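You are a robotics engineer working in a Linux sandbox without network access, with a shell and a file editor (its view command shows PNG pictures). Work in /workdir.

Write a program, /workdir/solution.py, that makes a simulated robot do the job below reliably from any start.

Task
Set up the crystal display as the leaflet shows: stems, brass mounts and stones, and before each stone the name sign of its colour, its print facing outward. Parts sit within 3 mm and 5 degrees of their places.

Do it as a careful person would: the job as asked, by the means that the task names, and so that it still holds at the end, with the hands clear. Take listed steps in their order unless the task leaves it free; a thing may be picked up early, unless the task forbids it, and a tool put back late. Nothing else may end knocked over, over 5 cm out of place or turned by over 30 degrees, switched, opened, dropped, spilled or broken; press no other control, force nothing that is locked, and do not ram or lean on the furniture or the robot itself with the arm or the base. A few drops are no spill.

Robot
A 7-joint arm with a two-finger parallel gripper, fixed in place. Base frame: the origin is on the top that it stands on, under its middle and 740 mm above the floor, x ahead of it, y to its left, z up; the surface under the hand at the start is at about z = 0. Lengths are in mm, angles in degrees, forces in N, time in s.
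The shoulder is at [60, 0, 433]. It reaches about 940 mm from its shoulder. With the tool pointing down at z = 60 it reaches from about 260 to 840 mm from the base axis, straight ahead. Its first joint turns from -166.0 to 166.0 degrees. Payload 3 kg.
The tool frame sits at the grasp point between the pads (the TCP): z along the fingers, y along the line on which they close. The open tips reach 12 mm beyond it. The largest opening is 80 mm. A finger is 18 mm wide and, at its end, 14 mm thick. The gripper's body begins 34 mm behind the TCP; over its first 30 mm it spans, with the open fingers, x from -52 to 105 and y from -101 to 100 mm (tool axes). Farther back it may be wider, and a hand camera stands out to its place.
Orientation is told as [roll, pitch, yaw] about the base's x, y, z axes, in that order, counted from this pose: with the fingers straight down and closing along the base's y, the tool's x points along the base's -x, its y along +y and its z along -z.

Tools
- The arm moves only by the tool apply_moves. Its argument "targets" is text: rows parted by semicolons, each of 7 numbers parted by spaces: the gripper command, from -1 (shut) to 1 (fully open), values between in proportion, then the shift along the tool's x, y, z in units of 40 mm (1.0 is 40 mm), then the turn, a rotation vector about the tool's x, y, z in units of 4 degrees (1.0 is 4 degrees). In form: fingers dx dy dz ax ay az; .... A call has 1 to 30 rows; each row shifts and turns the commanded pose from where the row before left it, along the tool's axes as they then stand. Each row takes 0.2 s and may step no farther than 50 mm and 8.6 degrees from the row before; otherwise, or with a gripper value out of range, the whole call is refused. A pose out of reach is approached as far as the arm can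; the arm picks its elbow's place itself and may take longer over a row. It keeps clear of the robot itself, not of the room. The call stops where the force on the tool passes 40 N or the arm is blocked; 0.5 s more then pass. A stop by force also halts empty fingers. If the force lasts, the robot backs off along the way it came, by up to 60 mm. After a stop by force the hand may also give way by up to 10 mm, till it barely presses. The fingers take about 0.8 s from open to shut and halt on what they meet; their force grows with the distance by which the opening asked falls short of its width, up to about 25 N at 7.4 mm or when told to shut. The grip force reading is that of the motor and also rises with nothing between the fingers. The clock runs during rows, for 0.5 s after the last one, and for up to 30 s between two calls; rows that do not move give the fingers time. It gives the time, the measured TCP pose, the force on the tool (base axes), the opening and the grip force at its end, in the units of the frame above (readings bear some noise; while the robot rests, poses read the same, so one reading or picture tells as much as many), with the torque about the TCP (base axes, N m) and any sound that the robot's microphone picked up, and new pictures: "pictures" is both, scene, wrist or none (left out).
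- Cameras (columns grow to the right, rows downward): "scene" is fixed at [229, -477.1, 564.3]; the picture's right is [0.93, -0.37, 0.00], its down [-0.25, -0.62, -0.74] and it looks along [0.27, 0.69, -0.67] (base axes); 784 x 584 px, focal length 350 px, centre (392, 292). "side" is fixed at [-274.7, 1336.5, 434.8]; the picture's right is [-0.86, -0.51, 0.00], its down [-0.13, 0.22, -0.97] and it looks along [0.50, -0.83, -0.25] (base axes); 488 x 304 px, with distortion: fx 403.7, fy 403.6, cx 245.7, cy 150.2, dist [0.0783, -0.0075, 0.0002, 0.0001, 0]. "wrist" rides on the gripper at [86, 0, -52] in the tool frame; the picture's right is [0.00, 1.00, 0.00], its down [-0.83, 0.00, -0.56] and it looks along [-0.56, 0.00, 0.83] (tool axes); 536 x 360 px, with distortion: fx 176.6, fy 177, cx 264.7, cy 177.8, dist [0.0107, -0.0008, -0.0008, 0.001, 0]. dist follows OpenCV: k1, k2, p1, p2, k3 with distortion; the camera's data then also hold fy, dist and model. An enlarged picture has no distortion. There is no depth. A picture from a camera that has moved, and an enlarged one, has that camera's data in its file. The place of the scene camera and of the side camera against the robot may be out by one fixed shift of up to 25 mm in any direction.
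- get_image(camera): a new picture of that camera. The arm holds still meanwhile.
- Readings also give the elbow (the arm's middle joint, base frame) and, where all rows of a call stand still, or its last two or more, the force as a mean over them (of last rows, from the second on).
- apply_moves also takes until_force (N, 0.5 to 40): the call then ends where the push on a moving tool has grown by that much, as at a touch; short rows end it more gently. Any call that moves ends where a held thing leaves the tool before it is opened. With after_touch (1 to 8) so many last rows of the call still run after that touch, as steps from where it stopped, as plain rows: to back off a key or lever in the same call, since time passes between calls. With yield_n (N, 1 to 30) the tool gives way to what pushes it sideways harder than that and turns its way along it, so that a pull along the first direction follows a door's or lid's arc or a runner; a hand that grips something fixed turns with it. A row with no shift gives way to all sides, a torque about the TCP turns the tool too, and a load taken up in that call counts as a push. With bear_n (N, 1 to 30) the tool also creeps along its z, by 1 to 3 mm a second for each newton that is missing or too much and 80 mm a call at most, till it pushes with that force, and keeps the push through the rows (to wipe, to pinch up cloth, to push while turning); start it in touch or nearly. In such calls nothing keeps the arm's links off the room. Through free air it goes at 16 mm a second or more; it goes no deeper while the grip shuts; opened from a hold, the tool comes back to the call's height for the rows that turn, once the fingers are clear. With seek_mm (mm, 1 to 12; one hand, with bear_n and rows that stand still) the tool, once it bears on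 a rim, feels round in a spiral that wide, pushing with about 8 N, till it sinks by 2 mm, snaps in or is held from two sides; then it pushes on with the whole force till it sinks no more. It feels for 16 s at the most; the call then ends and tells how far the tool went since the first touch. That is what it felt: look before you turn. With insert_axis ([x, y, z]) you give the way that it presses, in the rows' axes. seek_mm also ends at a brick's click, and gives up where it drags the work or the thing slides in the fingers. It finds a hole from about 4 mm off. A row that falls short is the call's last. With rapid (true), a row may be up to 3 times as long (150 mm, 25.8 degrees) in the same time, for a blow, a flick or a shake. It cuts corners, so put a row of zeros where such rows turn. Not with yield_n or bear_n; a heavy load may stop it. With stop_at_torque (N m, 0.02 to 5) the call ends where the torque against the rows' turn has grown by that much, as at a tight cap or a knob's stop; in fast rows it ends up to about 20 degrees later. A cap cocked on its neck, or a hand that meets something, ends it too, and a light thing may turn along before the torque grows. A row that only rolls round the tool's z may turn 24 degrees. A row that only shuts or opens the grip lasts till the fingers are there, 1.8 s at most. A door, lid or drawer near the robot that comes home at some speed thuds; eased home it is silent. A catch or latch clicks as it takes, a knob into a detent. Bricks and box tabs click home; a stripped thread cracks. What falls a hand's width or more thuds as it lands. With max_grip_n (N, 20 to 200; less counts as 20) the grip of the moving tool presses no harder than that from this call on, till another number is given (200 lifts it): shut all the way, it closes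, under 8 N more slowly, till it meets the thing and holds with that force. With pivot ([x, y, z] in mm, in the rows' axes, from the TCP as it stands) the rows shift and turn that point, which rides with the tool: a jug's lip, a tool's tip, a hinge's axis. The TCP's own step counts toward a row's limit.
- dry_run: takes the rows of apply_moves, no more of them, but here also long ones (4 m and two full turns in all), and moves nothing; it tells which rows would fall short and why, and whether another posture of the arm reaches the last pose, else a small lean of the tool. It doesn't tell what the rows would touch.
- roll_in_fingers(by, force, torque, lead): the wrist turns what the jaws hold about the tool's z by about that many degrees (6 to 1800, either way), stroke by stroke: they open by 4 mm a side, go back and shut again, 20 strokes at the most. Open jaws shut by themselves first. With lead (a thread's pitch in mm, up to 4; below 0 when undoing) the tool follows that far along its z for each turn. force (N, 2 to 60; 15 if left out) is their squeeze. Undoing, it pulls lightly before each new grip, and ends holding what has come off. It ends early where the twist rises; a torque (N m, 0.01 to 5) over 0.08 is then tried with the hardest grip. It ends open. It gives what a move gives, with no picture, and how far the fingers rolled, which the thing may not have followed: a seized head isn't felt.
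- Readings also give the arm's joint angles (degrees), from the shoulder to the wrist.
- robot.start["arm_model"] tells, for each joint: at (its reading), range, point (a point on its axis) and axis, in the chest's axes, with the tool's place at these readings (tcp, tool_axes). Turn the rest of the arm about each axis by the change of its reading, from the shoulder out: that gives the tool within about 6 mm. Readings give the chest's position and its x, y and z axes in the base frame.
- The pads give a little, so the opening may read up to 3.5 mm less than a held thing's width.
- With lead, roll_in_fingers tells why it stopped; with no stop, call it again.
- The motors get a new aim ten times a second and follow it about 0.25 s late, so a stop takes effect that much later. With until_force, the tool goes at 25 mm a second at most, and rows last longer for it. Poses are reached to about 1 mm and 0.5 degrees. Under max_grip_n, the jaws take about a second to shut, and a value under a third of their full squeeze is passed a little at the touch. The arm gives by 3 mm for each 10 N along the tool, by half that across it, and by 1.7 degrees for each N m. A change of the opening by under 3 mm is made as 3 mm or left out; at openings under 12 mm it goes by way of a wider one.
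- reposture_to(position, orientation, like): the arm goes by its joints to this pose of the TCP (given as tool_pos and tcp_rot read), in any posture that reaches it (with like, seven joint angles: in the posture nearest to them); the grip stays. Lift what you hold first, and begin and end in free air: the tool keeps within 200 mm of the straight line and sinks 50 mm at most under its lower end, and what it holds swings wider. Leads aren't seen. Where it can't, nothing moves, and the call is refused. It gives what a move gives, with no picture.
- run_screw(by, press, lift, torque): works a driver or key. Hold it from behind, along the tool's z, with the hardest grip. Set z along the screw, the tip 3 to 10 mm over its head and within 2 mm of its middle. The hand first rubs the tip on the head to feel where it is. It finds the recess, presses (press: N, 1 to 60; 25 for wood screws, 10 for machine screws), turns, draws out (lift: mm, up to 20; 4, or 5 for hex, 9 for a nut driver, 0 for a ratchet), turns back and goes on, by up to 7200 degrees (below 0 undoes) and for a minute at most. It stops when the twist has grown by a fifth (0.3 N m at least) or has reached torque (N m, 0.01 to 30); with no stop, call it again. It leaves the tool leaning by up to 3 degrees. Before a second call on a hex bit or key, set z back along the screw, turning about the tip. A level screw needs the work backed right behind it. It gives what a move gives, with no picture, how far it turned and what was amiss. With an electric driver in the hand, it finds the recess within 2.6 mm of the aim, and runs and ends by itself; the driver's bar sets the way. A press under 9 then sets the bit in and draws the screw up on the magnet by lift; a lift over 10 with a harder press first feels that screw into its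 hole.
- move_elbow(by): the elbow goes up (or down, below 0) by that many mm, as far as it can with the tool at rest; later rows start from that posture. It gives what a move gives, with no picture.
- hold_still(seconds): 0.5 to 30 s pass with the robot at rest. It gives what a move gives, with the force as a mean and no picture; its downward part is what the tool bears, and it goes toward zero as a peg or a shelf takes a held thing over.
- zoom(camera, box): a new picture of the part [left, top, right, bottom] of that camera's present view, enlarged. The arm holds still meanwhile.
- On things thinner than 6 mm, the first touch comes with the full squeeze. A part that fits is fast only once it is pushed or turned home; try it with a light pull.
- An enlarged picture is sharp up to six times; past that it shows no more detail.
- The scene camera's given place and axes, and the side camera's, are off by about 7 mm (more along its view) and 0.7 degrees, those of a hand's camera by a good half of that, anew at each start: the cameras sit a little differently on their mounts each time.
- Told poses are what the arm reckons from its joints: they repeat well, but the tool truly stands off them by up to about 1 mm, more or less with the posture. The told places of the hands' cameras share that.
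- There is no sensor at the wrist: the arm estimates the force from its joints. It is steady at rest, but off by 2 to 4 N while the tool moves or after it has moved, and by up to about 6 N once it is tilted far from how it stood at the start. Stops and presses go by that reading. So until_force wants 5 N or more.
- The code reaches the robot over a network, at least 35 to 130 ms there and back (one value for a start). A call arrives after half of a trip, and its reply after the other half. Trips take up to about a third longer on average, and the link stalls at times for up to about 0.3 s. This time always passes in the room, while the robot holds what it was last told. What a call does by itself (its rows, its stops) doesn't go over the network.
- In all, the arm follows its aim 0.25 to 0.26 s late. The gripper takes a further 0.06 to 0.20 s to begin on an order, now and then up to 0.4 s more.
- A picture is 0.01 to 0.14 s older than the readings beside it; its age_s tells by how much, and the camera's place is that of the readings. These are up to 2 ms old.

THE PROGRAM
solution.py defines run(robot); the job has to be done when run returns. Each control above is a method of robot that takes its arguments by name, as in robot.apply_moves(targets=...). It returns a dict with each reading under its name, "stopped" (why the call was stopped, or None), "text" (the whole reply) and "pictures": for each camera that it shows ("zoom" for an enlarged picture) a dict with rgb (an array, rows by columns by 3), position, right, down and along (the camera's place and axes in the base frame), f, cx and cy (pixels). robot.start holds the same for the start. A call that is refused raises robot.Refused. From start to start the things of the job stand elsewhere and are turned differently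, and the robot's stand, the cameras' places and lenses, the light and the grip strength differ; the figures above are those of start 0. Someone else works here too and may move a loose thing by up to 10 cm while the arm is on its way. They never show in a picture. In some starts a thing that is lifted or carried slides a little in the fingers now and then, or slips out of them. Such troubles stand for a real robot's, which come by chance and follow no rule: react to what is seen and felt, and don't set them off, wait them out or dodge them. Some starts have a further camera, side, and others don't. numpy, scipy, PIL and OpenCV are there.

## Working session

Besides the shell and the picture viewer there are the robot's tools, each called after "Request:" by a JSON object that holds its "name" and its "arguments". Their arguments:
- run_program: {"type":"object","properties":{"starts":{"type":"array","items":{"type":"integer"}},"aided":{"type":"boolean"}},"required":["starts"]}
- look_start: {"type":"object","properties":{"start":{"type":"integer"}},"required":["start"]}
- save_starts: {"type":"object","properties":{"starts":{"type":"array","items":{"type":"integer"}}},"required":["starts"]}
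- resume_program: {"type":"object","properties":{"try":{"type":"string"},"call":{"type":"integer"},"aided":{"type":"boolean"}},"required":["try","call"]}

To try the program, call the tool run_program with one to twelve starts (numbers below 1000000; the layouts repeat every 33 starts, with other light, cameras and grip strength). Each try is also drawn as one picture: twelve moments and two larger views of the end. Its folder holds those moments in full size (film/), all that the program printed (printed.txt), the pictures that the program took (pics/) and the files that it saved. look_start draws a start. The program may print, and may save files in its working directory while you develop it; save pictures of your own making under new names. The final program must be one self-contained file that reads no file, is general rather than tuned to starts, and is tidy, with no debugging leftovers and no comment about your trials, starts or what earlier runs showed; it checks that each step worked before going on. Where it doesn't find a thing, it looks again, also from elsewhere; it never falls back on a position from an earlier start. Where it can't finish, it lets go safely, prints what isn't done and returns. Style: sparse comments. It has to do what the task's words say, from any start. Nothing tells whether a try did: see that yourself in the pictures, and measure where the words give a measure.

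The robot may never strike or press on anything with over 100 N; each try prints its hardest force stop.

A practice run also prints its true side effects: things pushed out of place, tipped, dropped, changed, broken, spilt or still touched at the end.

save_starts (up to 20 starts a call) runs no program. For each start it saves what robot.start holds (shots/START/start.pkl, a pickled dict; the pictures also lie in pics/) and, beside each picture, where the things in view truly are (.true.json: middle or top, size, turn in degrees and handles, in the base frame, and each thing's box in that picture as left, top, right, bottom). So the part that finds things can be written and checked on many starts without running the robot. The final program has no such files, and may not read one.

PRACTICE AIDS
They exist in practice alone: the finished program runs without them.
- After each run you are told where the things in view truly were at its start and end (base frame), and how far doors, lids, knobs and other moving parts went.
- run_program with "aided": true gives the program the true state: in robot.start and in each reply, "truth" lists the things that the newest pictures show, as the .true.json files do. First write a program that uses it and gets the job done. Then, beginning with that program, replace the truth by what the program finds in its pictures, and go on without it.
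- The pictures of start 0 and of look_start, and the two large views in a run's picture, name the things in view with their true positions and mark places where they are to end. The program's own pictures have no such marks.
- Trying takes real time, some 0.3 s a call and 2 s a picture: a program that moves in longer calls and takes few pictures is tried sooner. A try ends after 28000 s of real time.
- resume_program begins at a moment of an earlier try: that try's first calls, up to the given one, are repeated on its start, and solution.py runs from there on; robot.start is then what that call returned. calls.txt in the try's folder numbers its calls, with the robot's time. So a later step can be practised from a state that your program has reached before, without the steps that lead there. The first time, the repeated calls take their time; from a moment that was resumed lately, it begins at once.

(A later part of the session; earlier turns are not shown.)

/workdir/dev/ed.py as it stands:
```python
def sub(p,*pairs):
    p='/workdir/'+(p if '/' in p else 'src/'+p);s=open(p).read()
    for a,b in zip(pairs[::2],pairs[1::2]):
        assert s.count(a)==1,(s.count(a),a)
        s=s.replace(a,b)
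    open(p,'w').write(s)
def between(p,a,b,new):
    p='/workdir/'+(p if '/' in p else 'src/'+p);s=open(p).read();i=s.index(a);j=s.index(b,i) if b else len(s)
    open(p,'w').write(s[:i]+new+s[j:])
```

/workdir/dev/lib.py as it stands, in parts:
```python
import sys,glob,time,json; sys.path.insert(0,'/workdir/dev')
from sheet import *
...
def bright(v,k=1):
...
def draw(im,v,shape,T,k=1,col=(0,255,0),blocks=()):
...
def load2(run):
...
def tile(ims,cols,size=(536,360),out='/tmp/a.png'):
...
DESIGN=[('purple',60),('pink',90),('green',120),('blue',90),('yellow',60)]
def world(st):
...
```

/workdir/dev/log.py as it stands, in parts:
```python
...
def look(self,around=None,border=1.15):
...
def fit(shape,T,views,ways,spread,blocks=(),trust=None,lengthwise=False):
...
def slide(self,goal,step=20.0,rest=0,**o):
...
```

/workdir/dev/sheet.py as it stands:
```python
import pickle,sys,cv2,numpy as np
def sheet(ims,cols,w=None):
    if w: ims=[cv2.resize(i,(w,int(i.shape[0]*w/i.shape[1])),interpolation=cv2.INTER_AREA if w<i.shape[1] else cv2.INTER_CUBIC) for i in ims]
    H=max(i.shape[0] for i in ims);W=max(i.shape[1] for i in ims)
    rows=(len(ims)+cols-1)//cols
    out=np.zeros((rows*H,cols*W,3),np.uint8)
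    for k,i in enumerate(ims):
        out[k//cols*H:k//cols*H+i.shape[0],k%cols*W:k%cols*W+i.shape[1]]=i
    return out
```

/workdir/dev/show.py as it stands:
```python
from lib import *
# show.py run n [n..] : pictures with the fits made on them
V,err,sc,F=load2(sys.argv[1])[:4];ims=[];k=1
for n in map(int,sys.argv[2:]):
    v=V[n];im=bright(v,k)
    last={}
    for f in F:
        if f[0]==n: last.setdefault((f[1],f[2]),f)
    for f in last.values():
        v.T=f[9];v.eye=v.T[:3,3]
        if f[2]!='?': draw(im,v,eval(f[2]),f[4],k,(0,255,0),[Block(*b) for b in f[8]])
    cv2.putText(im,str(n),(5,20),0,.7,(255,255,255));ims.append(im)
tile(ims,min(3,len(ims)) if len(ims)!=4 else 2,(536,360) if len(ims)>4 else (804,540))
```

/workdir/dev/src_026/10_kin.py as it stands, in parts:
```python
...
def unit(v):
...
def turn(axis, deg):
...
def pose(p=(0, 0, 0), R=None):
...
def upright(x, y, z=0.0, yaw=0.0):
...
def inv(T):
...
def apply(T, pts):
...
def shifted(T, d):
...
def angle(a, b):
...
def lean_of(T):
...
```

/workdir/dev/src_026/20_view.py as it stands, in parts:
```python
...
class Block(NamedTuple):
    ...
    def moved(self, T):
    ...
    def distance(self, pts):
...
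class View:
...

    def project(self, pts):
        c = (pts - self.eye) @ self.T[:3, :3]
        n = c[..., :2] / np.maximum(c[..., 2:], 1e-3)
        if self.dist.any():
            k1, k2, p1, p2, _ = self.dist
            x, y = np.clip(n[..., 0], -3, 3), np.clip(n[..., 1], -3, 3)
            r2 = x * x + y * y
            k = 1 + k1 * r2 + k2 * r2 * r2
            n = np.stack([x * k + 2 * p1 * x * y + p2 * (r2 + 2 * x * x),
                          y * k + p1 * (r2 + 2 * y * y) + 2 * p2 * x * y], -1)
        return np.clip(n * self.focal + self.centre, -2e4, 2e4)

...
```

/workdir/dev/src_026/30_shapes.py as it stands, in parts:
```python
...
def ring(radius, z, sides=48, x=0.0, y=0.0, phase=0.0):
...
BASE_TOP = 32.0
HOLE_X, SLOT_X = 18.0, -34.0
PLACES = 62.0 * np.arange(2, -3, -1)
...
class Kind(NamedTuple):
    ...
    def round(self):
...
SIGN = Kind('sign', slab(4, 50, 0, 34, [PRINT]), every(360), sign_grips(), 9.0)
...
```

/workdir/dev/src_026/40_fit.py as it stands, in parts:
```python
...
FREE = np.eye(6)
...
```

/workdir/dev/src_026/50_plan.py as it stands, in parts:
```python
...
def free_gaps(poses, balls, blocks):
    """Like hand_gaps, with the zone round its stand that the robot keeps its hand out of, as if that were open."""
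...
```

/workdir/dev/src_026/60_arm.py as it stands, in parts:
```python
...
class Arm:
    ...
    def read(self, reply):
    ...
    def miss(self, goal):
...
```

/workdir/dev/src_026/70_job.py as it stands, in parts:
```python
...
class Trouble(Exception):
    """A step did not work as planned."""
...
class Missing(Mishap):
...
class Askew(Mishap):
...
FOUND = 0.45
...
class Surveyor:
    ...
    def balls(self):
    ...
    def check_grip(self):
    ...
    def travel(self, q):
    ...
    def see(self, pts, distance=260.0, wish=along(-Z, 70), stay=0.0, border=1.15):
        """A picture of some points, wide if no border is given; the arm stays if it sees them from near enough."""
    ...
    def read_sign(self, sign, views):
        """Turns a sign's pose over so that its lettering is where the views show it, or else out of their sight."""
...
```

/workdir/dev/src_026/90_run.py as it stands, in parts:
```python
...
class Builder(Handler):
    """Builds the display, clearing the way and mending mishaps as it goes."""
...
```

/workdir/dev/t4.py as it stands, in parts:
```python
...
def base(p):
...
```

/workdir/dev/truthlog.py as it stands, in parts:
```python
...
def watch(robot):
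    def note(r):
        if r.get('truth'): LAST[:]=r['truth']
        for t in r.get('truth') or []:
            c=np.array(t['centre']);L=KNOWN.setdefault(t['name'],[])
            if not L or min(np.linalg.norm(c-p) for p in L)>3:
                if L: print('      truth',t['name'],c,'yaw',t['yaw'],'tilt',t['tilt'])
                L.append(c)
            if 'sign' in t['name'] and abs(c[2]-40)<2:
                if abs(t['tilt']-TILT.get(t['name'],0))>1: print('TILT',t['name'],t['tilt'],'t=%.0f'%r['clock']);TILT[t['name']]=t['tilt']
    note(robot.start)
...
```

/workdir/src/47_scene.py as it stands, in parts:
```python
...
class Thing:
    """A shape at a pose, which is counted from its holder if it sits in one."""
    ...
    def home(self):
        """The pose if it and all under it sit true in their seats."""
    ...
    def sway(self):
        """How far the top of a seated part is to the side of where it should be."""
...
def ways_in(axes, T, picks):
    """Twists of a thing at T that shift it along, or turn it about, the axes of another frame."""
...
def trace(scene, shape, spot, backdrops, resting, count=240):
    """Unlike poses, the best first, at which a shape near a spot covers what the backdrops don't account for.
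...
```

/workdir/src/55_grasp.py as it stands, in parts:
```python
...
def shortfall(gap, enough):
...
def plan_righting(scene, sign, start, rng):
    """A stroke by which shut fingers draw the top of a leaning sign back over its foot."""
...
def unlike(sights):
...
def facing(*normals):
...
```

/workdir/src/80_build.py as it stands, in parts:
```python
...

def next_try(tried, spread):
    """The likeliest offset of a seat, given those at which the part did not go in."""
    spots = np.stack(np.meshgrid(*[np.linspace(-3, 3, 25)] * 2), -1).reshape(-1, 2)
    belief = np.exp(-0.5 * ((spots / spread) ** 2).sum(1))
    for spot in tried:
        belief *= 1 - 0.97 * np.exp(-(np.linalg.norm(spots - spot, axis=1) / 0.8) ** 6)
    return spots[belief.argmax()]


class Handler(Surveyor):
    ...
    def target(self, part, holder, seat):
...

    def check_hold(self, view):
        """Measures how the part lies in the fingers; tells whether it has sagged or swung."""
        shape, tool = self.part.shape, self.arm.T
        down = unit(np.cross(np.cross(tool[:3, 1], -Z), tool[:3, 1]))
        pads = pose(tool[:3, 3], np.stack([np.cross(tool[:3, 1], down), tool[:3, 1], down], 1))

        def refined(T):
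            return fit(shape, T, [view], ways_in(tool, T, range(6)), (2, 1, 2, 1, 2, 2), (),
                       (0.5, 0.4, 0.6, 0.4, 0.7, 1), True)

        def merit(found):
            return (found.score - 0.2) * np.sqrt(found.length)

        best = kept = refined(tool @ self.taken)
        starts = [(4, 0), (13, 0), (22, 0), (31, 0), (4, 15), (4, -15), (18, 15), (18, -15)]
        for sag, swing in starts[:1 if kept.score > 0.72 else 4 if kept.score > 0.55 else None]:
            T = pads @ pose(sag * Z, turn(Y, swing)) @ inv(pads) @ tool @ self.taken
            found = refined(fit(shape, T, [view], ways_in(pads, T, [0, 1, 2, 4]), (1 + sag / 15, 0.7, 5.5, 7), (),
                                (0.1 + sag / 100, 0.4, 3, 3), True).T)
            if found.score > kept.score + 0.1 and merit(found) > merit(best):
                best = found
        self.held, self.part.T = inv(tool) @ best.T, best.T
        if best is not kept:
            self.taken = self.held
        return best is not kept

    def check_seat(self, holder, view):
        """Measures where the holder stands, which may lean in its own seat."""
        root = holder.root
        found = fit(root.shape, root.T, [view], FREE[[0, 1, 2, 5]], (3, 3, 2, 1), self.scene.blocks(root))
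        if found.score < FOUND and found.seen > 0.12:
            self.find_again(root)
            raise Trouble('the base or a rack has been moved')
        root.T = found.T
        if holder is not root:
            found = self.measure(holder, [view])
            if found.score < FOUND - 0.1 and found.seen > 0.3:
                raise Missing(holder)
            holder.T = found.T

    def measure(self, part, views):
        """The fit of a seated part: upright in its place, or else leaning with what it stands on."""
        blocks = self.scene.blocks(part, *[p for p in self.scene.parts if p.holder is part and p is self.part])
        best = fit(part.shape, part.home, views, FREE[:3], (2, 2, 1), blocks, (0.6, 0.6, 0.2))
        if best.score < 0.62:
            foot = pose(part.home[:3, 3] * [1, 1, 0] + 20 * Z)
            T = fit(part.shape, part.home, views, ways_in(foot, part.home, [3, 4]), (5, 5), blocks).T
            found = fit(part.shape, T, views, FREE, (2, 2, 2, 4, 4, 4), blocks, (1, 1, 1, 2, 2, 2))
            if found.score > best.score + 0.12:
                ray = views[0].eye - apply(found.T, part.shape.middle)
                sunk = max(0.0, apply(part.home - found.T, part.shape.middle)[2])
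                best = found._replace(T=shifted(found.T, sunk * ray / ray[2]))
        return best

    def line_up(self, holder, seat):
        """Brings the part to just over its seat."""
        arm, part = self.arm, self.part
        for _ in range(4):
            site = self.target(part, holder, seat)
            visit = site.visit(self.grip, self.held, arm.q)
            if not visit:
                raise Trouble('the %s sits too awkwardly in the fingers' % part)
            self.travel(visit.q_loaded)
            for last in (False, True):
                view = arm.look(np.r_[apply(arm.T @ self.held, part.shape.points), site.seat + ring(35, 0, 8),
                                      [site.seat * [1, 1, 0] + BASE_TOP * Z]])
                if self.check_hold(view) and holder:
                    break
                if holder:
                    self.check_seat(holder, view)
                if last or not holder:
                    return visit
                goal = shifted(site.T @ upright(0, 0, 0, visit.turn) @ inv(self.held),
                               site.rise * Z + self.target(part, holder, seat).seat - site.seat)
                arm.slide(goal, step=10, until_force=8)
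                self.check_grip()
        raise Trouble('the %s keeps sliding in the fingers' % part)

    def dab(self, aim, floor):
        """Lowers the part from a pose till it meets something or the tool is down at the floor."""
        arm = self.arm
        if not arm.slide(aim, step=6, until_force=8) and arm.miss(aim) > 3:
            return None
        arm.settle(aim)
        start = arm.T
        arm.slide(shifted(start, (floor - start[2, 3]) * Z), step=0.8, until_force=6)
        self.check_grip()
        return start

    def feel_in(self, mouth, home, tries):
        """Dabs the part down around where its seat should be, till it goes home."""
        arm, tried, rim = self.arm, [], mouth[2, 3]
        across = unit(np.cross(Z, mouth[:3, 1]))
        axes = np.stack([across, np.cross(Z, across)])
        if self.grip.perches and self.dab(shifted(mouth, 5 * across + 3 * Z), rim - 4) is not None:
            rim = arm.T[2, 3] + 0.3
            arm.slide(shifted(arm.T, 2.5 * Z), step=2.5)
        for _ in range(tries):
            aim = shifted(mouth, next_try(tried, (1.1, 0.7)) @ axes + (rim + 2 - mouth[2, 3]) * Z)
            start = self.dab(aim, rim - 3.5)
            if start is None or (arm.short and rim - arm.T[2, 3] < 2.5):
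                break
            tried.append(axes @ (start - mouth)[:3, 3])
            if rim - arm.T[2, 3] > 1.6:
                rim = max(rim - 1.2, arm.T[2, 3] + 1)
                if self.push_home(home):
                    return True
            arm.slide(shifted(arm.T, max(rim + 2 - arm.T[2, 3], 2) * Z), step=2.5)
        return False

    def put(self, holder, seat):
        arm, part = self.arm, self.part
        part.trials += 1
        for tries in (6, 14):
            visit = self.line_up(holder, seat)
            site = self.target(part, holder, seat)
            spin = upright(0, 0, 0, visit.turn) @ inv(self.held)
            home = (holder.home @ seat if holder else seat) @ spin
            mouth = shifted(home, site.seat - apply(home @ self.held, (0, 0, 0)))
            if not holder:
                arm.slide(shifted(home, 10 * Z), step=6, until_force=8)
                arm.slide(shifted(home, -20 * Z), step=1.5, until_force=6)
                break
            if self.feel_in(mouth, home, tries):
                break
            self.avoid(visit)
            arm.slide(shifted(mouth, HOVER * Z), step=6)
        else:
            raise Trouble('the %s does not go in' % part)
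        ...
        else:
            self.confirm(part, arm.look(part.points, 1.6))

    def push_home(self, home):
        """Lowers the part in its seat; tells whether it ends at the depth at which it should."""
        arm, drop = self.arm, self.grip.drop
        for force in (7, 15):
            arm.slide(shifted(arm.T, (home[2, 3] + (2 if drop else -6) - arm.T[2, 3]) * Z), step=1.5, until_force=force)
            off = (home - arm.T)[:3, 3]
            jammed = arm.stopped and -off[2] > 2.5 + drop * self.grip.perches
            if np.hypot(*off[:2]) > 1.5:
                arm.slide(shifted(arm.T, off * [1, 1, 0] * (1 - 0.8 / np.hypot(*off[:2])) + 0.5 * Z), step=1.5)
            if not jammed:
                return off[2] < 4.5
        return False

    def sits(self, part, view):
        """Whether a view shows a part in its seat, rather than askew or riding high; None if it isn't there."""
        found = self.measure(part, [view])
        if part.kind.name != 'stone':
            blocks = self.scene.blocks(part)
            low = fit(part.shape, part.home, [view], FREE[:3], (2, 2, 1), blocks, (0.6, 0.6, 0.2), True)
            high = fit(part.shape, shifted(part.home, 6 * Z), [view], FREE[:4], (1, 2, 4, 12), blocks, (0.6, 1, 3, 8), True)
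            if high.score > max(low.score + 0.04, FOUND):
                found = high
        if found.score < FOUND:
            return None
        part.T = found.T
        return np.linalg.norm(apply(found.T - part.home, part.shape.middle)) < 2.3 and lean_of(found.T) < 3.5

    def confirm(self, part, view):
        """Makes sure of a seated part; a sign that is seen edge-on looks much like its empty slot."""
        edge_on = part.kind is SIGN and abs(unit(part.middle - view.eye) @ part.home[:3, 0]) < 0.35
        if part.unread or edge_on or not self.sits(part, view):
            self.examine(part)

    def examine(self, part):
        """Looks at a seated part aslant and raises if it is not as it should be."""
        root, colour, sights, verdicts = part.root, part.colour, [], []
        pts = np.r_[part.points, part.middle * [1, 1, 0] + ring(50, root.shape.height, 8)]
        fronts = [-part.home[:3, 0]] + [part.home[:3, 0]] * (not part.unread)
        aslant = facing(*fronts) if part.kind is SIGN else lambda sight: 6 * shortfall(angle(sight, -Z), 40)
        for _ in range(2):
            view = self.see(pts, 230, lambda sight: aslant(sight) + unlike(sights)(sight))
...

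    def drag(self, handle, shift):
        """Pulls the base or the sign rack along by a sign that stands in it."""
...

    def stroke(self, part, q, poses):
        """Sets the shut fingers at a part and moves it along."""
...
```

```bash
cd /workdir; for s in 36 70; do echo == $s; grep -E '^(TILT|SET|SHOVE|TAKE|FEEL|Trouble|SLID|PUT .* mat|Trace|NOTSITS|END|IDENT|PUSH)|Error|File' runs/027_start$s/printed.txt | sed -E 's/  +/ /g' | cut -c1-130; done
```

```text
== 36
TAKE green sign [ 548. -186. 11.] cost 3.5 (270, 28, 4, 1, 0, (0, 6), 0.0, 0.0) tilt 10/9 lean 0 t=92
FEEL green sign True [ 0.29 0.06 -9.63] toolx [-0.7 0.7] pecks 1
TAKE purple sign [ 607. -132. 10.] cost 3.5 (270, 28, 4, 0, 0, (0, 0), 0.0, 0.0) tilt 30/30 lean 0 t=139
FEEL purple sign True [ 0.49 -0.32 -9.73] toolx [-0.6 0.6] pecks 1
TAKE yellow sign [ 578. -159. 10.] cost 1.2 (90, 28, 4, 0, 0, (0, 0), 0.0, 0.0) tilt 0/0 lean 0 t=184
SLID #42 yellow sign [ 4.9 -0.2 61.4] lean 6/?
FEEL yellow sign False [-1.49 0.42 -5.39] toolx [ 0.7 -0.7] pecks 6
FEEL yellow sign False [ -0.93 1.24 -12.19] toolx [ 0.7 -0.7] pecks 14
Trouble: the yellow sign does not go in
FEEL yellow sign False [-0.49 1.47 -4.93] toolx [ 0.7 -0.7] pecks 6
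FEEL yellow sign False [ -0.82 0.44 -12.55] toolx [ 0.7 -0.7] pecks 14
Trouble: the yellow sign does not go in
FEEL yellow sign False [-0.83 -1.13 -5. ] toolx [ 0.7 -0.7] pecks 6
FEEL yellow sign False [ -0.14 0.02 -13.03] toolx [ 0.7 -0.7] pecks 14
Trouble: the yellow sign does not go in
PUT yellow sign [ 385.4 -363.3 33.4] on mat t=727
SLID #55 yellow sign [-1.3 -0.1 66. ] lean 50/?
IDENT #57 sign score 0.63 ov 0.91 [ 384. -380. 17.] err [ 11.9 -356.2 -23. ] lean 0/0
TAKE yellow sign [ 384. -380. 0.] cost 1.5 (270, 28, 4, 0, 0, (0, 0), 0.0, 0.0) tilt 0/0 lean 0 t=759
FEEL yellow sign True [-0.17 -0.32 -8.77] toolx [-0.7 0.7] pecks 1
TAKE pink sign [666. -76. 10.] cost 2.9 (270, 28, 4, 0, 0, (0, 0), 0.0, 0.0) tilt 10/10 lean 0 t=806
FEEL pink sign True [ 0. -0.31 -9.38] toolx [-0.7 0.7] pecks 1
TAKE blue sign [ 637. -105. 10.] cost 1.3 (90, 28, 4, 0, 0, (0, 0), 0.0, 0.0) tilt 0/0 lean 0 t=854
FEEL blue sign True [-0.42 0.34 -9.49] toolx [ 0.7 -0.7] pecks 1
SET placed 81
SHOVE purple sign 3 0.0
TILT purple name sign 5 t=949
SHOVE pink sign -3 0.0
TILT pink name sign 5 t=968
SHOVE green sign 2 0.0
TILT green name sign 3 t=985
SHOVE blue sign -1.5 0.0
TILT blue name sign 2 t=1005
TILT blue name sign 4 t=1006
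SHOVE yellow sign 3 0.0
SET leaned 94
SHOVE purple sign -2.7 0.0
TILT purple name sign 3 t=1078
TILT purple name sign 1 t=1078
SHOVE pink sign 2.7 0.0
TILT pink name sign 2 t=1100
TILT pink name sign 0 t=1102
SHOVE yellow sign -2.7 0.0
SHOVE green sign -4 0.0
TILT green name sign 0 t=1134
TILT green name sign 7 t=1137
SHOVE blue sign 4 0.0
TILT blue name sign 1 t=1154
TILT blue name sign 6 t=1156
SET back 107
END real 926 clock 1200
== 70
TAKE green sign [178. -50. 11.] cost 20.8 (180, 28, 50, 6, 0.0, (0, 12), 9, 0.0) tilt 25/24 lean 0 t=86
FEEL green sign True [-1.08 0.26 -7.44] toolx [0.9 0. ] pecks 2
TAKE purple sign [260. -53. 10.] cost 6.7 (0, 28, 50, 2.5, 0.0, (0, 0), 0.0, 0.0) tilt 15/14 lean 0 t=154
FEEL purple sign True [ 0.78 -0.23 -9.91] toolx [-1. -0.] pecks 1
TAKE yellow sign [220. -52. 10.] cost 7.6 (0, 28, 50, 2.5, 0.0, (0, 0), 0.0, 0.0) tilt 35/35 lean 0 t=203
FEEL yellow sign True [ 0.6 0.41 -9.84] toolx [-0.8 0. ] pecks 1
TAKE pink sign [340. -58. 10.] cost 4.0 (90, 28, 4, 0, 0, (0, 0), 0.0, 0.0) tilt 20/20 lean 0 t=246
FEEL pink sign True [ 0.04 -0.07 -9.9 ] toolx [-0. -0.9] pecks 1
TAKE blue sign [299. -55. 10.] cost 10.8 (90, 28, 4, 1.5, 0.0, (0, 12), 6, 0.0) tilt 0/0 lean 0 t=288
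FEEL blue sign True [ 0.64 0.46 -6.55] toolx [ 0. -1.] pecks 1
TILT blue name sign 4 t=322
SET placed 55
SHOVE purple sign 3 0.0
TILT purple name sign 4 t=376
TILT purple name sign 6 t=377
SHOVE pink sign -3 0.0
TILT pink name sign 2 t=391
Traceback (most recent call last):
 File "solution.py", line 2864, in run
 File "solution.py", line 2861, in shove
 File "solution.py", line 2716, in look
 File "solution.py", line 1693, in look
 File "solution.py", line 2784, in g
 File "solution.py", line 2779, in note
KeyError: 'clock'
END real 295 clock 395
```

```bash
cd /workdir; sed -i "s/'t=%.0f'%r\['clock'\]/'t=%.0f'%r.get('clock',0)/" dev/truthlog.py; grep -n -A24 'PUT yellow sign' runs/027_start36/printed.txt | head -34| cut -c1-140; python dev/show.py 027_start36 41 42 43 44
```

```text
153:PUT yellow sign [ 459.4 -111.1   22.9] on block t=203
154-   fit#41 check_hold SIGN.shape score 0.74 seen 0.84 d [-0.27 -0.46  0.24] [-0.02 -0.04 -0.48]
155-   fit#41 check_hold SIGN.shape score 0.76 seen 0.90 d [ 0.22 -0.62 -4.26] [-0.    1.05  0.  ]
156-   fit#41 check_hold SIGN.shape score 0.79 seen 0.89 d [-0.28  0.07  0.16] [-0.04 -0.07 -0.34]
157-HOLD #41 yellow sign [-0.7 -0.5 28.1] lean 0/?
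158-   fit#41 check_seat BASE score 0.94 seen 0.47 d [-0.04  0.15 -0.19] [0.   0.   0.08]
159-   slide [  0.56  -0.5  -40.42] {'until_force': 8} miss [ 0.44 -0.1  -0.48] F [-0.1 -1.8  0.1] w 4.1  
160-   fit#42 check_hold SIGN.shape score 0.64 seen 0.90 d [-0.15 -0.45 -0.23] [-0.03 -0.3  -0.04]
161-   fit#42 check_hold SIGN.shape score 0.68 seen 0.98 d [-0.36 -0.46 -5.48] [-0.   -1.48  0.  ]
162-   fit#42 check_hold SIGN.shape score 0.68 seen 0.98 d [ 0.01 -0.06 -0.01] [-0.03 -0.    0.14]
163-   fit#42 check_hold SIGN.shape score 0.60 seen 0.72 d [ 1.34 -0.41  5.51] [-0.    3.34  0.  ]
164-   fit#42 check_hold SIGN.shape score 0.60 seen 0.70 d [0.01 0.05 0.  ] [-0.02  0.03 -0.27]
165-   fit#42 check_hold SIGN.shape score 0.61 seen 0.82 d [ 0.06 -0.37 -1.3 ] [ 0.    0.15 -0.  ]
166-   fit#42 check_hold SIGN.shape score 0.62 seen 0.76 d [ 0.01  0.04 -0.05] [-0.03  0.08 -0.37]
167-   fit#42 check_hold SIGN.shape score 0.73 seen 0.92 d [ 3.87 -0.4   2.6 ] [ 0.    5.62 -0.  ]
168-   fit#42 check_hold SIGN.shape score 0.79 seen 0.92 d [-0.07  0.23  0.08] [-0.1   0.04 -0.67]
169-SLID #42 yellow sign [ 4.9 -0.2 61.4] lean 6/?
170-   fit#43 check_hold SIGN.shape score 0.63 seen 0.93 d [ 0.3  -0.23  0.32] [ 0.03  0.87 -0.98]
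171-   fit#43 check_hold SIGN.shape score 0.62 seen 0.92 d [-0.08 -0.12 -4.42] [-0.    0.42 -0.  ]
172-   fit#43 check_hold SIGN.shape score 0.68 seen 0.93 d [ 0.06 -0.11 -0.05] [-0.02 -0.03 -1.04]
173-   fit#43 check_hold SIGN.shape score 0.58 seen 0.93 d [-8.39  0.23 -5.79] [ 0.   -7.73 -0.  ]
174-   fit#43 check_hold SIGN.shape score 0.64 seen 0.92 d [-0.07 -0.22  0.03] [ 0.1  -0.04 -1.04]
175-   fit#43 check_hold SIGN.shape score 0.37 seen 1.00 d [-4.29 -0.01 -1.89] [ 0.   -3.68 -0.  ]
176-   fit#43 check_hold SIGN.shape score 0.38 seen 1.00 d [-0.07 -0.05  0.  ] [-0.02 -0.07 -0.66]
177-   fit#43 check_hold SIGN.shape score 0.38 seen 1.00 d [-4.38  0.15 -1.12] [-0.   -3.31 -0.  ]
--
342:PUT yellow sign [ 459.6 -110.9   22.9] on block t=371
343-   fit#47 check_hold SIGN.shape score 0.57 seen 0.92 d [-0.3   0.02 -0.36] [-0.09  0.09 -0.03]
344-   fit#47 check_hold SIGN.shape score 0.58 seen 0.92 d [-0.06 -0.02 -4.93] [-0.    0.53 -0.  ]
345-   fit#47 check_hold SIGN.shape score 0.60 seen 0.92 d [ 0.15  0.03 -0.14] [-0.1   0.1  -0.03]
346-   fit#47 check_hold SIGN.shape score 0.64 seen 0.92 d [-11.76   0.24  -3.1 ] [  0.   -11.31  -0.  ]
347-   fit#47 check_hold SIGN.shape score 0.66 seen 0.92 d [-0.07 -0.24  0.04] [ 0.18 -0.04 -1.04]
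348-   fit#47 check_hold SIGN.shape score 0.36 seen 1.00 d [-3.3   0.09 -2.95] [ 0.   -2.75  0.  ]
349-   fit#47 check_hold SIGN.shape score 0.37 seen 1.00 d [-0.08 -0.46  0.02] [ 0.18 -0.05 -1.03]
```

View /tmp/a.png

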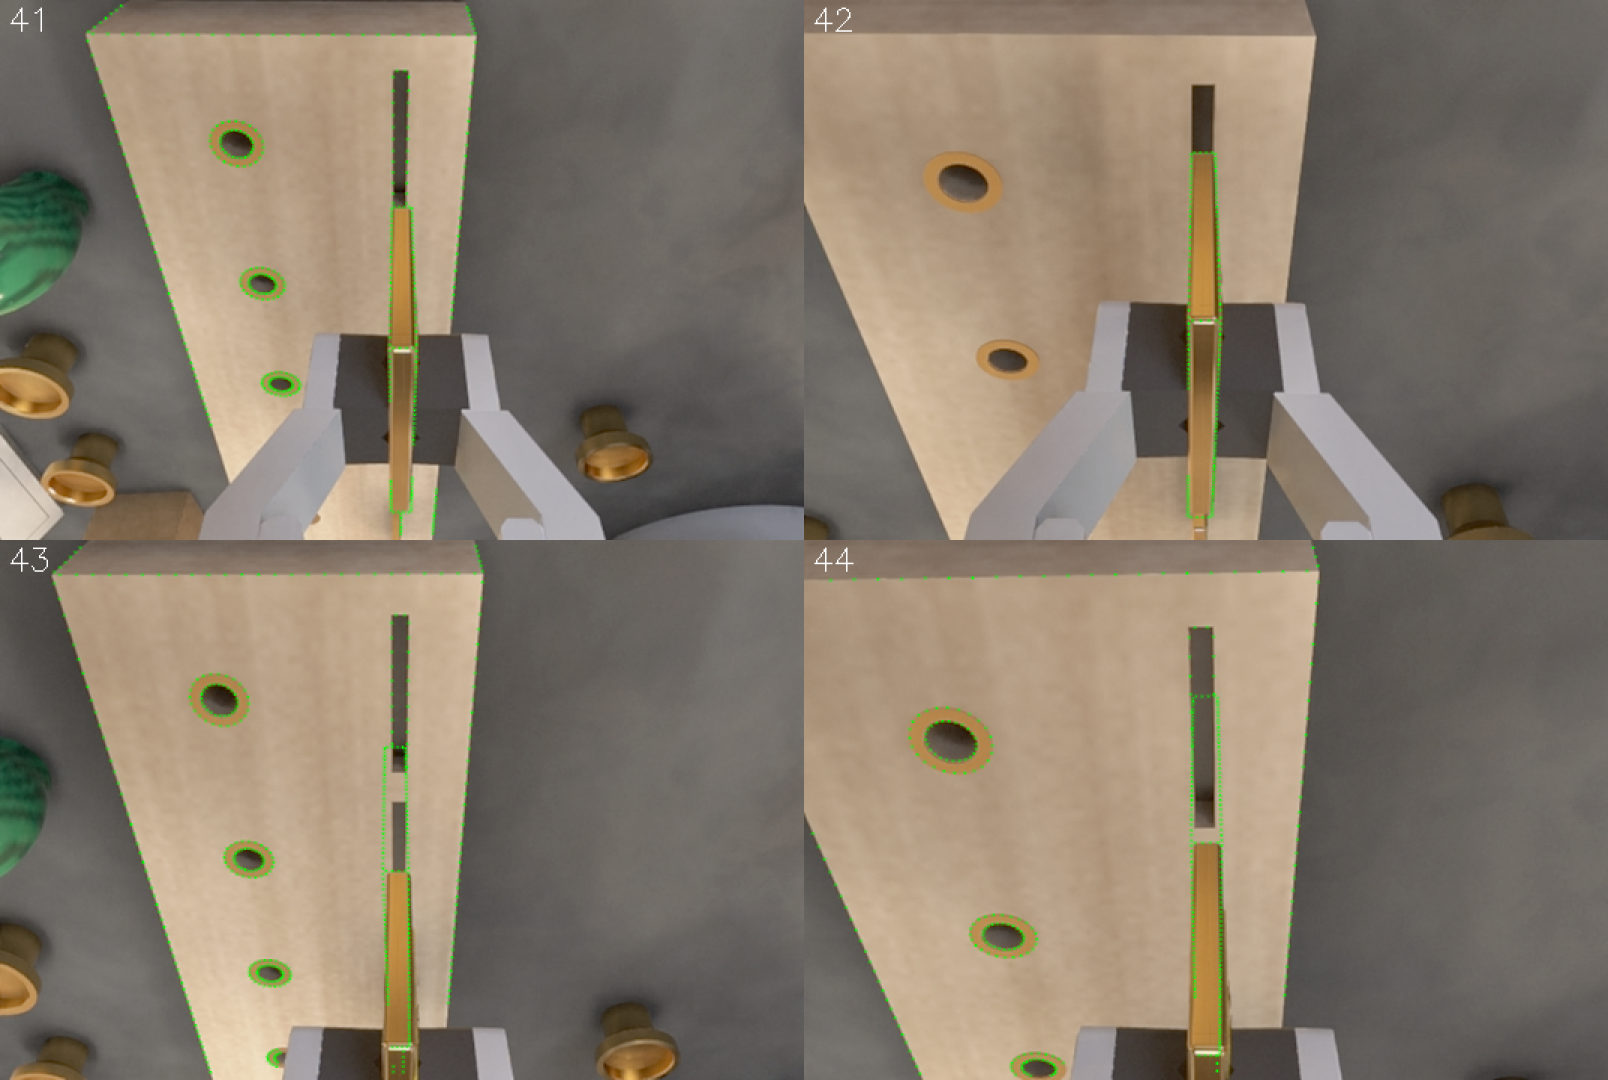

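```bash
cd /workdir; cat > /tmp/e.py <<'E'
import sys; sys.path.insert(0,'/workdir/dev')
from ed import *
sub('20_view.py','''    def project(self, pts):''','''    def carry(self, move):
        """Shifts the view along with what it shows."""
        self.T, self.tool = move @ self.T, move @ self.tool
        self.eye = self.T[:3, 3]

    def project(self, pts):''')
between('80_build.py','    def check_hold(','    def check_seat(','''    def hold_in(self, views):
        """Measures how the part lies in the fingers; tells whether it seems to have sagged or swung."""
        shape, tool = self.part.shape, self.arm.T
        down = unit(np.cross(np.cross(tool[:3, 1], -Z), tool[:3, 1]))
        pads = pose(tool[:3, 3], np.stack([np.cross(tool[:3, 1], down), tool[:3, 1], down], 1))
        for view in views:
            view.carry(tool @ inv(view.tool))

        def refined(T):
            return fit(shape, T, views, ways_in(tool, T, range(6)), (2, 1, 2, 1, 2, 2), (),
                       (0.5, 0.4, 0.6, 0.4, 0.7, 1), True)

        def merit(found):
            pinched = min(b.moved(found.T).distance(apply(tool, PADS)).min() for b in shape.blocks) < 0
            return (found.score - 0.2) * np.sqrt(found.length) * pinched

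        best = kept = refined(tool @ self.taken)
        starts = [(4, 0), (13, 0), (22, 0), (31, 0), (3, 10), (3, -10), (4, 22), (4, -22), (16, 15), (16, -15)]
        for sag, swing in starts[:1 if kept.score > 0.72 else None]:
            T = pads @ pose(sag * Z, turn(Y, swing)) @ inv(pads) @ tool @ self.taken
            aside = 1 + sag / 15 + 3 * bool(swing)
            found = refined(fit(shape, T, views, ways_in(pads, T, [0, 1, 2, 4]), (aside, 0.7, 5.5, 7), (),
                                (aside / 7, 0.4, 3, 3), True).T)
            if found.score > kept.score + 0.1 and merit(found) > merit(best):
                best = found
        self.held, self.part.T = inv(tool) @ best.T, best.T
        return best is not kept

    def looks_aside(self):
        """Pictures of the held part against two other backgrounds."""
        arm, start, views = self.arm, self.arm.T, []
        blocks = self.scene.blocks(self.part) + self.scene.room
        for side in (1, -1):
            way = moved(start, np.outer(np.arange(0, 13, 2), side * start[:3, 1] + Z))
            gap = free_gaps(way, self.balls(), blocks)
            arm.slide(way[(np.minimum.accumulate(gap) >= min(gap[0], 3)).sum() - 1], until_force=8)
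            self.check_grip()
            views.append(arm.look(np.r_[self.part.points, apply(arm.T @ self.taken, self.part.shape.points)], 1.5))
            arm.slide(start, until_force=8)
        return views

''')
between('80_build.py','    def measure(','    def dab(','''    def measure(self, part, views):
        """The fit of a seated part: upright in its place, or else leaning with what it stands on."""
        blocks = self.scene.blocks(part, *[p for p in self.scene.parts if p.holder is part and p is self.part])
        best = fit(part.shape, part.home, views, FREE[:3], (2, 2, 1), blocks, (0.6, 0.6, 0.2))
        if best.score < 0.62 or len(views) > 1:
            foot = pose(part.home[:3, 3] * [1, 1, 0] + (part.root.shape.height - 9) * Z)
            T = fit(part.shape, part.home, views, ways_in(foot, part.home, [3, 4]), (6, 6), blocks).T
            found = fit(part.shape, T, views, FREE, (2, 2, 2, 4, 4, 4), blocks, (1, 1, 1, 2, 2, 2))
            if found.score > best.score + 0.12 * (len(views) == 1):
                ray = views[0].eye - apply(found.T, part.shape.middle)
                sunk = max(0.0, apply(part.home - found.T, part.shape.middle)[2]) * (len(views) == 1)
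                best = found._replace(T=shifted(found.T, sunk * ray / ray[2]))
        return best

    def line_up(self, holder, seat):
        """Brings the part to just over its seat."""
        arm, part, asides = self.arm, self.part, []
        for _ in range(4):
            site = self.target(part, holder, seat)
            visit = site.visit(self.grip, self.held, arm.q)
            if not visit:
                raise Trouble('the %s sits too awkwardly in the fingers' % part)
            self.travel(visit.q_loaded)
            for last in (False, True):
                view = arm.look(np.r_[apply(arm.T @ self.held, part.shape.points), site.seat + ring(35, 0, 8),
                                      [site.seat * [1, 1, 0] + BASE_TOP * Z]])
                if self.hold_in(asides + [view]):
                    asides = self.looks_aside()
                    if self.hold_in(asides):
                        self.taken = self.held
                        if holder:
                            break
                if holder:
                    self.check_seat(holder, view)
                if last or not holder:
                    return visit
                goal = shifted(site.T @ upright(0, 0, 0, visit.turn) @ inv(self.held),
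                               site.rise * Z + self.target(part, holder, seat).seat - site.seat)
                arm.slide(goal, step=10, until_force=8)
                self.check_grip()
        raise Trouble('the %s keeps sliding in the fingers' % part)

''')
sub('80_build.py','''def next_try(''','''PADS = np.array([(x, 0, z) for x in (-8, -4, 0, 4, 8) for z in (-5, 3, 11)], float)


def next_try(''',
'''                if self.push_home(home):
                    return True
''','''                if self.push_home(home):
                    return home[2, 3] - arm.T[2, 3] < 4.5
''')
between('80_build.py','    def push_home(','    def drag(','''    def push_home(self, home):
        """Lowers the part in its seat; tells whether it went down without jamming."""
        arm, drop, start = self.arm, self.grip.drop, self.arm.T
        for force in (7, 15):
            arm.slide(shifted(arm.T, (home[2, 3] + (2 if drop else -6) - arm.T[2, 3]) * Z), step=1.5, until_force=force)
            off = (home - arm.T)[:3, 3]
            jammed = arm.stopped and -off[2] > 2.5 + drop * self.grip.perches
            if jammed and arm.miss(start) < 2:
                break
            if np.hypot(*off[:2]) > 1.5:
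                arm.slide(shifted(arm.T, off * [1, 1, 0] * (1 - 0.8 / np.hypot(*off[:2])) + 0.5 * Z), step=1.5)
            if not jammed:
                return True
        return False

    def sits(self, part, views):
        """Whether the views show a part in its seat, rather than askew or riding high; None if it isn't there."""
        found = self.measure(part, views)
        if part.kind.name != 'stone':
            blocks = self.scene.blocks(part)
            low = fit(part.shape, found.T, views, FREE[:3], (2, 2, 1), blocks, (0.6, 0.6, 0.2), True)
            high = fit(part.shape, shifted(part.home, 6 * Z), views, FREE[:5], (2, 2, 4, 12, 6), blocks,
                       (0.6, 1, 3, 8, 3), True)
            if high.score > max(low.score + 0.04, FOUND):
                found = high
        if found.score < FOUND:
            return None
        part.T = found.T
        if part.kind is SIGN:
            return np.linalg.norm(apply(found.T - part.home, [-20 * Y, 20 * Y]), axis=1).max() < 2.3
        return np.linalg.norm(apply(found.T - part.home, part.shape.middle)) < 2.4 and lean_of(found.T) < 3.5

    def view_again(self, parts, views):
        """Adds a slanting view of some seated parts, unlike the others, which are brought into line with it."""
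        root, before = parts[0].root, parts[0].root.T
        pts = np.concatenate([np.r_[p.points, p.middle * [1, 1, 0] + ring(50, root.shape.height, 8)] for p in parts])
        fronts = [side * p.home[:3, 0] for p in parts if p.kind is SIGN for side in (-1, 1)[:2 - p.unread]]
        aslant = facing(*fronts) if fronts else lambda sight: 6 * shortfall(angle(sight, -Z), 40)
        novel = unlike([pts.mean(0) - v.eye for v in views])
        view = self.see(pts, 240, lambda sight: aslant(sight) + novel(sight))
        self.check_seat(root, view)
        for other in views:
            other.carry(root.T @ inv(before))
        views.append(view)

    def confirm(self, part, views):
        """Makes sure of a seated part, with further views if need be; a sign seen edge-on looks like its slot."""
        colour, verdict = part.colour, None
        for more in range(4):
            if more:
                self.view_again([part], views)
            if more and part.unread:
                self.read_sign(part, views[-1:])
                if part.colour != colour or np.trace(part.T[:3, :3].T @ part.home[:3, :3]) < 0:
                    verdict = False
                    break
            if len(views) > (part.kind is SIGN):
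                verdict = self.sits(part, views[-2:])
                if verdict:
                    return
        if verdict is None:
            raise Missing(part)
        part.seat = part.local
        raise Askew(part)

    def straighten(self, sign):
        """Stands a sign upright that leans in its slot."""
        for allowed in (1.7, 2.0, 2.3, 2.3):
            plan = np.linalg.norm(sign.sway) > allowed and plan_righting(self.scene, sign, self.arm.q, self.rng)
            if plan:
                self.stroke(sign, *plan)
                self.confirm(sign, [])

''')
sub('80_build.py',"self.confirm(part, arm.look(part.points, 1.6))","self.confirm(part, [arm.look(part.points, 1.6)])")
E
python /tmp/e.py; cat > dev/t50.py <<'E'
from lib import *
def setup(sc):
    S=world(sc);S.parts=[p for p in S.parts if p.kind is not SIGN]
    signs=[Thing(SIGN.shape,pose((SLOT_X,y,23)),SIGN,c,S.base) for (c,_),y in zip(DESIGN,PLACES)];S.parts+=signs
    H=Builder.__new__(Builder);H.scene=S;H.part=None;return H,S,signs
for run,sets in (('027_start36',(81,94,107)),('027_start70',(55,))):
    V,err,sc,F=load2(run)[:4];H,S,signs=setup(sc);B=S.base.T.copy()
    for n0 in sets:
        for half in (0,1):
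            vs=V[n0+4*half:n0+4*half+4]
            for v in vs:
                S.base.T=B;H.check_seat(S.base,v);v.carry(B@inv(S.base.T))
            S.base.T=B
            print(run,n0,half,[ (unit(B[:3,:3].T@(S.base.middle+B[:3,1]*(124*half-62)-v.eye))).round(1).tolist() for v in vs])
            for p in (signs[2:4] if half==0 else signs[:3]):
                t=[t for v in vs for t in v.truth if t['name']==p.colour+' name sign'];out=[]
                for pair in ((0,1),(0,2),(0,3),(1,2),(2,3)):
                    r=H.sits(p,[vs[k] for k in pair]);out.append('%s%5.1f/%.0f/%4.1f'%(' ' if r else '!',p.sway@B[:3,0],lean_of(p.T),(p.T-p.home)[:3,3]@B[:3,0]))
                print('  %-7s true %d '%(p.colour,t[0]['tilt']),' '.join(out))
E
time python dev/t50.py
```

```text
027_start36 81 0 [[0.6, 0.2, -0.7], [0.0, -0.1, -1.0], [-0.3, -0.1, -0.9], [0.5, 0.4, -0.7]]
  green   true 0     0.2/1/ 0.8    0.1/1/ 0.7   -0.4/2/ 0.4    0.4/1/-0.1   -0.0/0/ 0.2
  blue    true 0     0.5/1/ 1.1    0.2/1/ 1.0   -0.3/1/ 0.5    0.5/1/-0.0    0.1/0/ 0.2
027_start36 81 1 [[0.7, 0.2, -0.7], [0.1, -0.1, -1.0], [-0.6, 0.2, -0.8], [0.2, -0.1, -1.0]]
  purple  true 0     0.6/0/ 0.9    0.4/1/ 0.8    0.8/1/ 1.5    0.6/1/-0.1    0.7/1/ 0.2
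  pink    true 0     0.4/0/ 0.4    0.3/0/ 0.3    0.3/1/ 1.1    0.6/1/-0.1    0.3/1/ 0.6
  green   true 0     0.1/1/ 0.8    0.3/1/ 0.9   -0.3/2/ 0.6    0.4/1/-0.1   -0.1/0/-0.0
027_start36 94 0 [[0.6, 0.2, -0.7], [0.1, -0.1, -1.0], [-0.3, -0.1, -0.9], [0.5, 0.4, -0.8]]
  green   true 4     2.3/2/ 1.2    2.2/2/ 0.7    1.6/2/ 0.5    2.4/3/ 0.8    2.0/3/ 0.2
  blue    true 4    -2.1/5/ 1.1   -2.2/5/ 1.0   -2.7/5/ 0.5   -1.7/3/-0.1   -3.4/5/-0.4
027_start36 94 1 [[0.7, 0.2, -0.7], [0.1, -0.1, -1.0], [-0.6, 0.2, -0.8], [0.2, -0.1, -1.0]]
  purple  true 6     3.1/3/ 1.2    3.1/4/ 0.7    2.9/5/ 0.2    3.1/4/ 0.5    3.0/6/-0.6
  pink    true 6    -2.4/3/-0.7   -2.4/3/-0.8   -2.6/3/-0.6   -2.1/3/-0.1   -2.3/4/-0.0
  green   true 4     1.4/0/ 1.4    2.4/3/ 0.9    1.5/0/ 1.5    2.2/4/-0.2    2.0/4/-0.4
027_start36 107 0 [[0.6, 0.2, -0.7], [0.1, -0.1, -1.0], [-0.3, -0.1, -0.9], [0.5, 0.4, -0.8]]
  green   true 6    -2.6/6/ 0.9   -3.3/7/ 0.6   -3.4/7/ 0.6   -2.2/4/-0.0   -2.9/5/ 0.3
  blue    true 6     3.1/4/ 0.9    3.4/4/ 0.9    2.4/4/ 0.3    3.4/5/ 0.4    3.0/5/ 0.3
027_start36 107 1 [[0.7, 0.2, -0.7], [0.1, -0.1, -1.0], [-0.6, 0.2, -0.8], [0.2, -0.1, -1.0]]
  purple  true 0     0.1/1/ 0.9   -0.2/2/ 0.7    0.1/2/ 1.3    0.2/0/-0.0    0.2/1/ 0.7
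  pink    true 0     0.5/0/ 0.5    0.6/0/ 0.6    0.6/1/ 1.1    0.7/1/-0.1    0.7/0/ 0.5
  green   true 6    -2.9/7/ 1.2   -2.4/7/ 1.6   -3.2/7/ 1.1   -2.1/3/-0.1   -2.3/4/-0.0
027_start70 55 0 [[0.2, -0.0, -1.0], [0.2, -0.0, -1.0], [-0.6, -0.0, -0.8], [0.1, 0.1, -1.0]]
  green   true 0     0.7/4/-0.9    3.4/4/ 1.1    0.9/2/ 1.8 !  0.7/2/ 1.9    0.9/1/ 0.7
  blue    true 4    -1.3/3/ 0.3   -1.2/3/ 0.3   -1.3/3/ 0.3   -1.2/3/ 0.3   -1.5/3/ 0.1
027_start70 55 1 [[0.4, 0.0, -0.9], [0.2, -0.1, -1.0], [-0.6, 0.0, -0.8], [0.4, -0.5, -0.8]]
  purple  true 0     0.1/0/ 0.3    0.1/1/ 0.2   -0.6/1/-0.1    0.6/1/ 1.0   -0.4/1/ 0.2
  pink    true 0     0.8/1/ 1.4    1.0/1/ 1.0    0.2/2/-1.1    1.1/1/ 0.8    0.4/1/-0.2
  green   true 0    -0.7/1/ 0.1    0.2/0/ 0.4   -0.4/1/ 0.1   -0.7/2/ 0.0   -0.0/0/ 0.0
real	0m18.100s
user	0m35.254s
sys	0m0.133s
```

```bash
cd /workdir; cat > dev/t51.py <<'E'
from lib import *
exec(open('/workdir/dev/t50.py').read().split('for run,sets')[0].split('\n',1)[1])
ims=[]
for run,ns in (('027_start36',(81,82,87)),('027_start70',(55,57,62))):
    V,err,sc,F=load2(run)[:4];H,S,signs=setup(sc);B=S.base.T.copy()
    for n in ns:
        v=V[n];S.base.T=B;H.check_seat(S.base,v);k=5;im=bright(v,k);p=signs[2]
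        draw(im,v,p.shape,p.T,k,(0,255,0),S.blocks(p))
        c=np.int32(v.project(p.middle)*k);im=cv2.copyMakeBorder(im,400,400,400,400,0);ims.append(im[c[1]+130:c[1]+670,c[0]+70:c[0]+730])
tile(ims,3,(660,540))
E
python dev/t51.py
```

```text
(no output)
```

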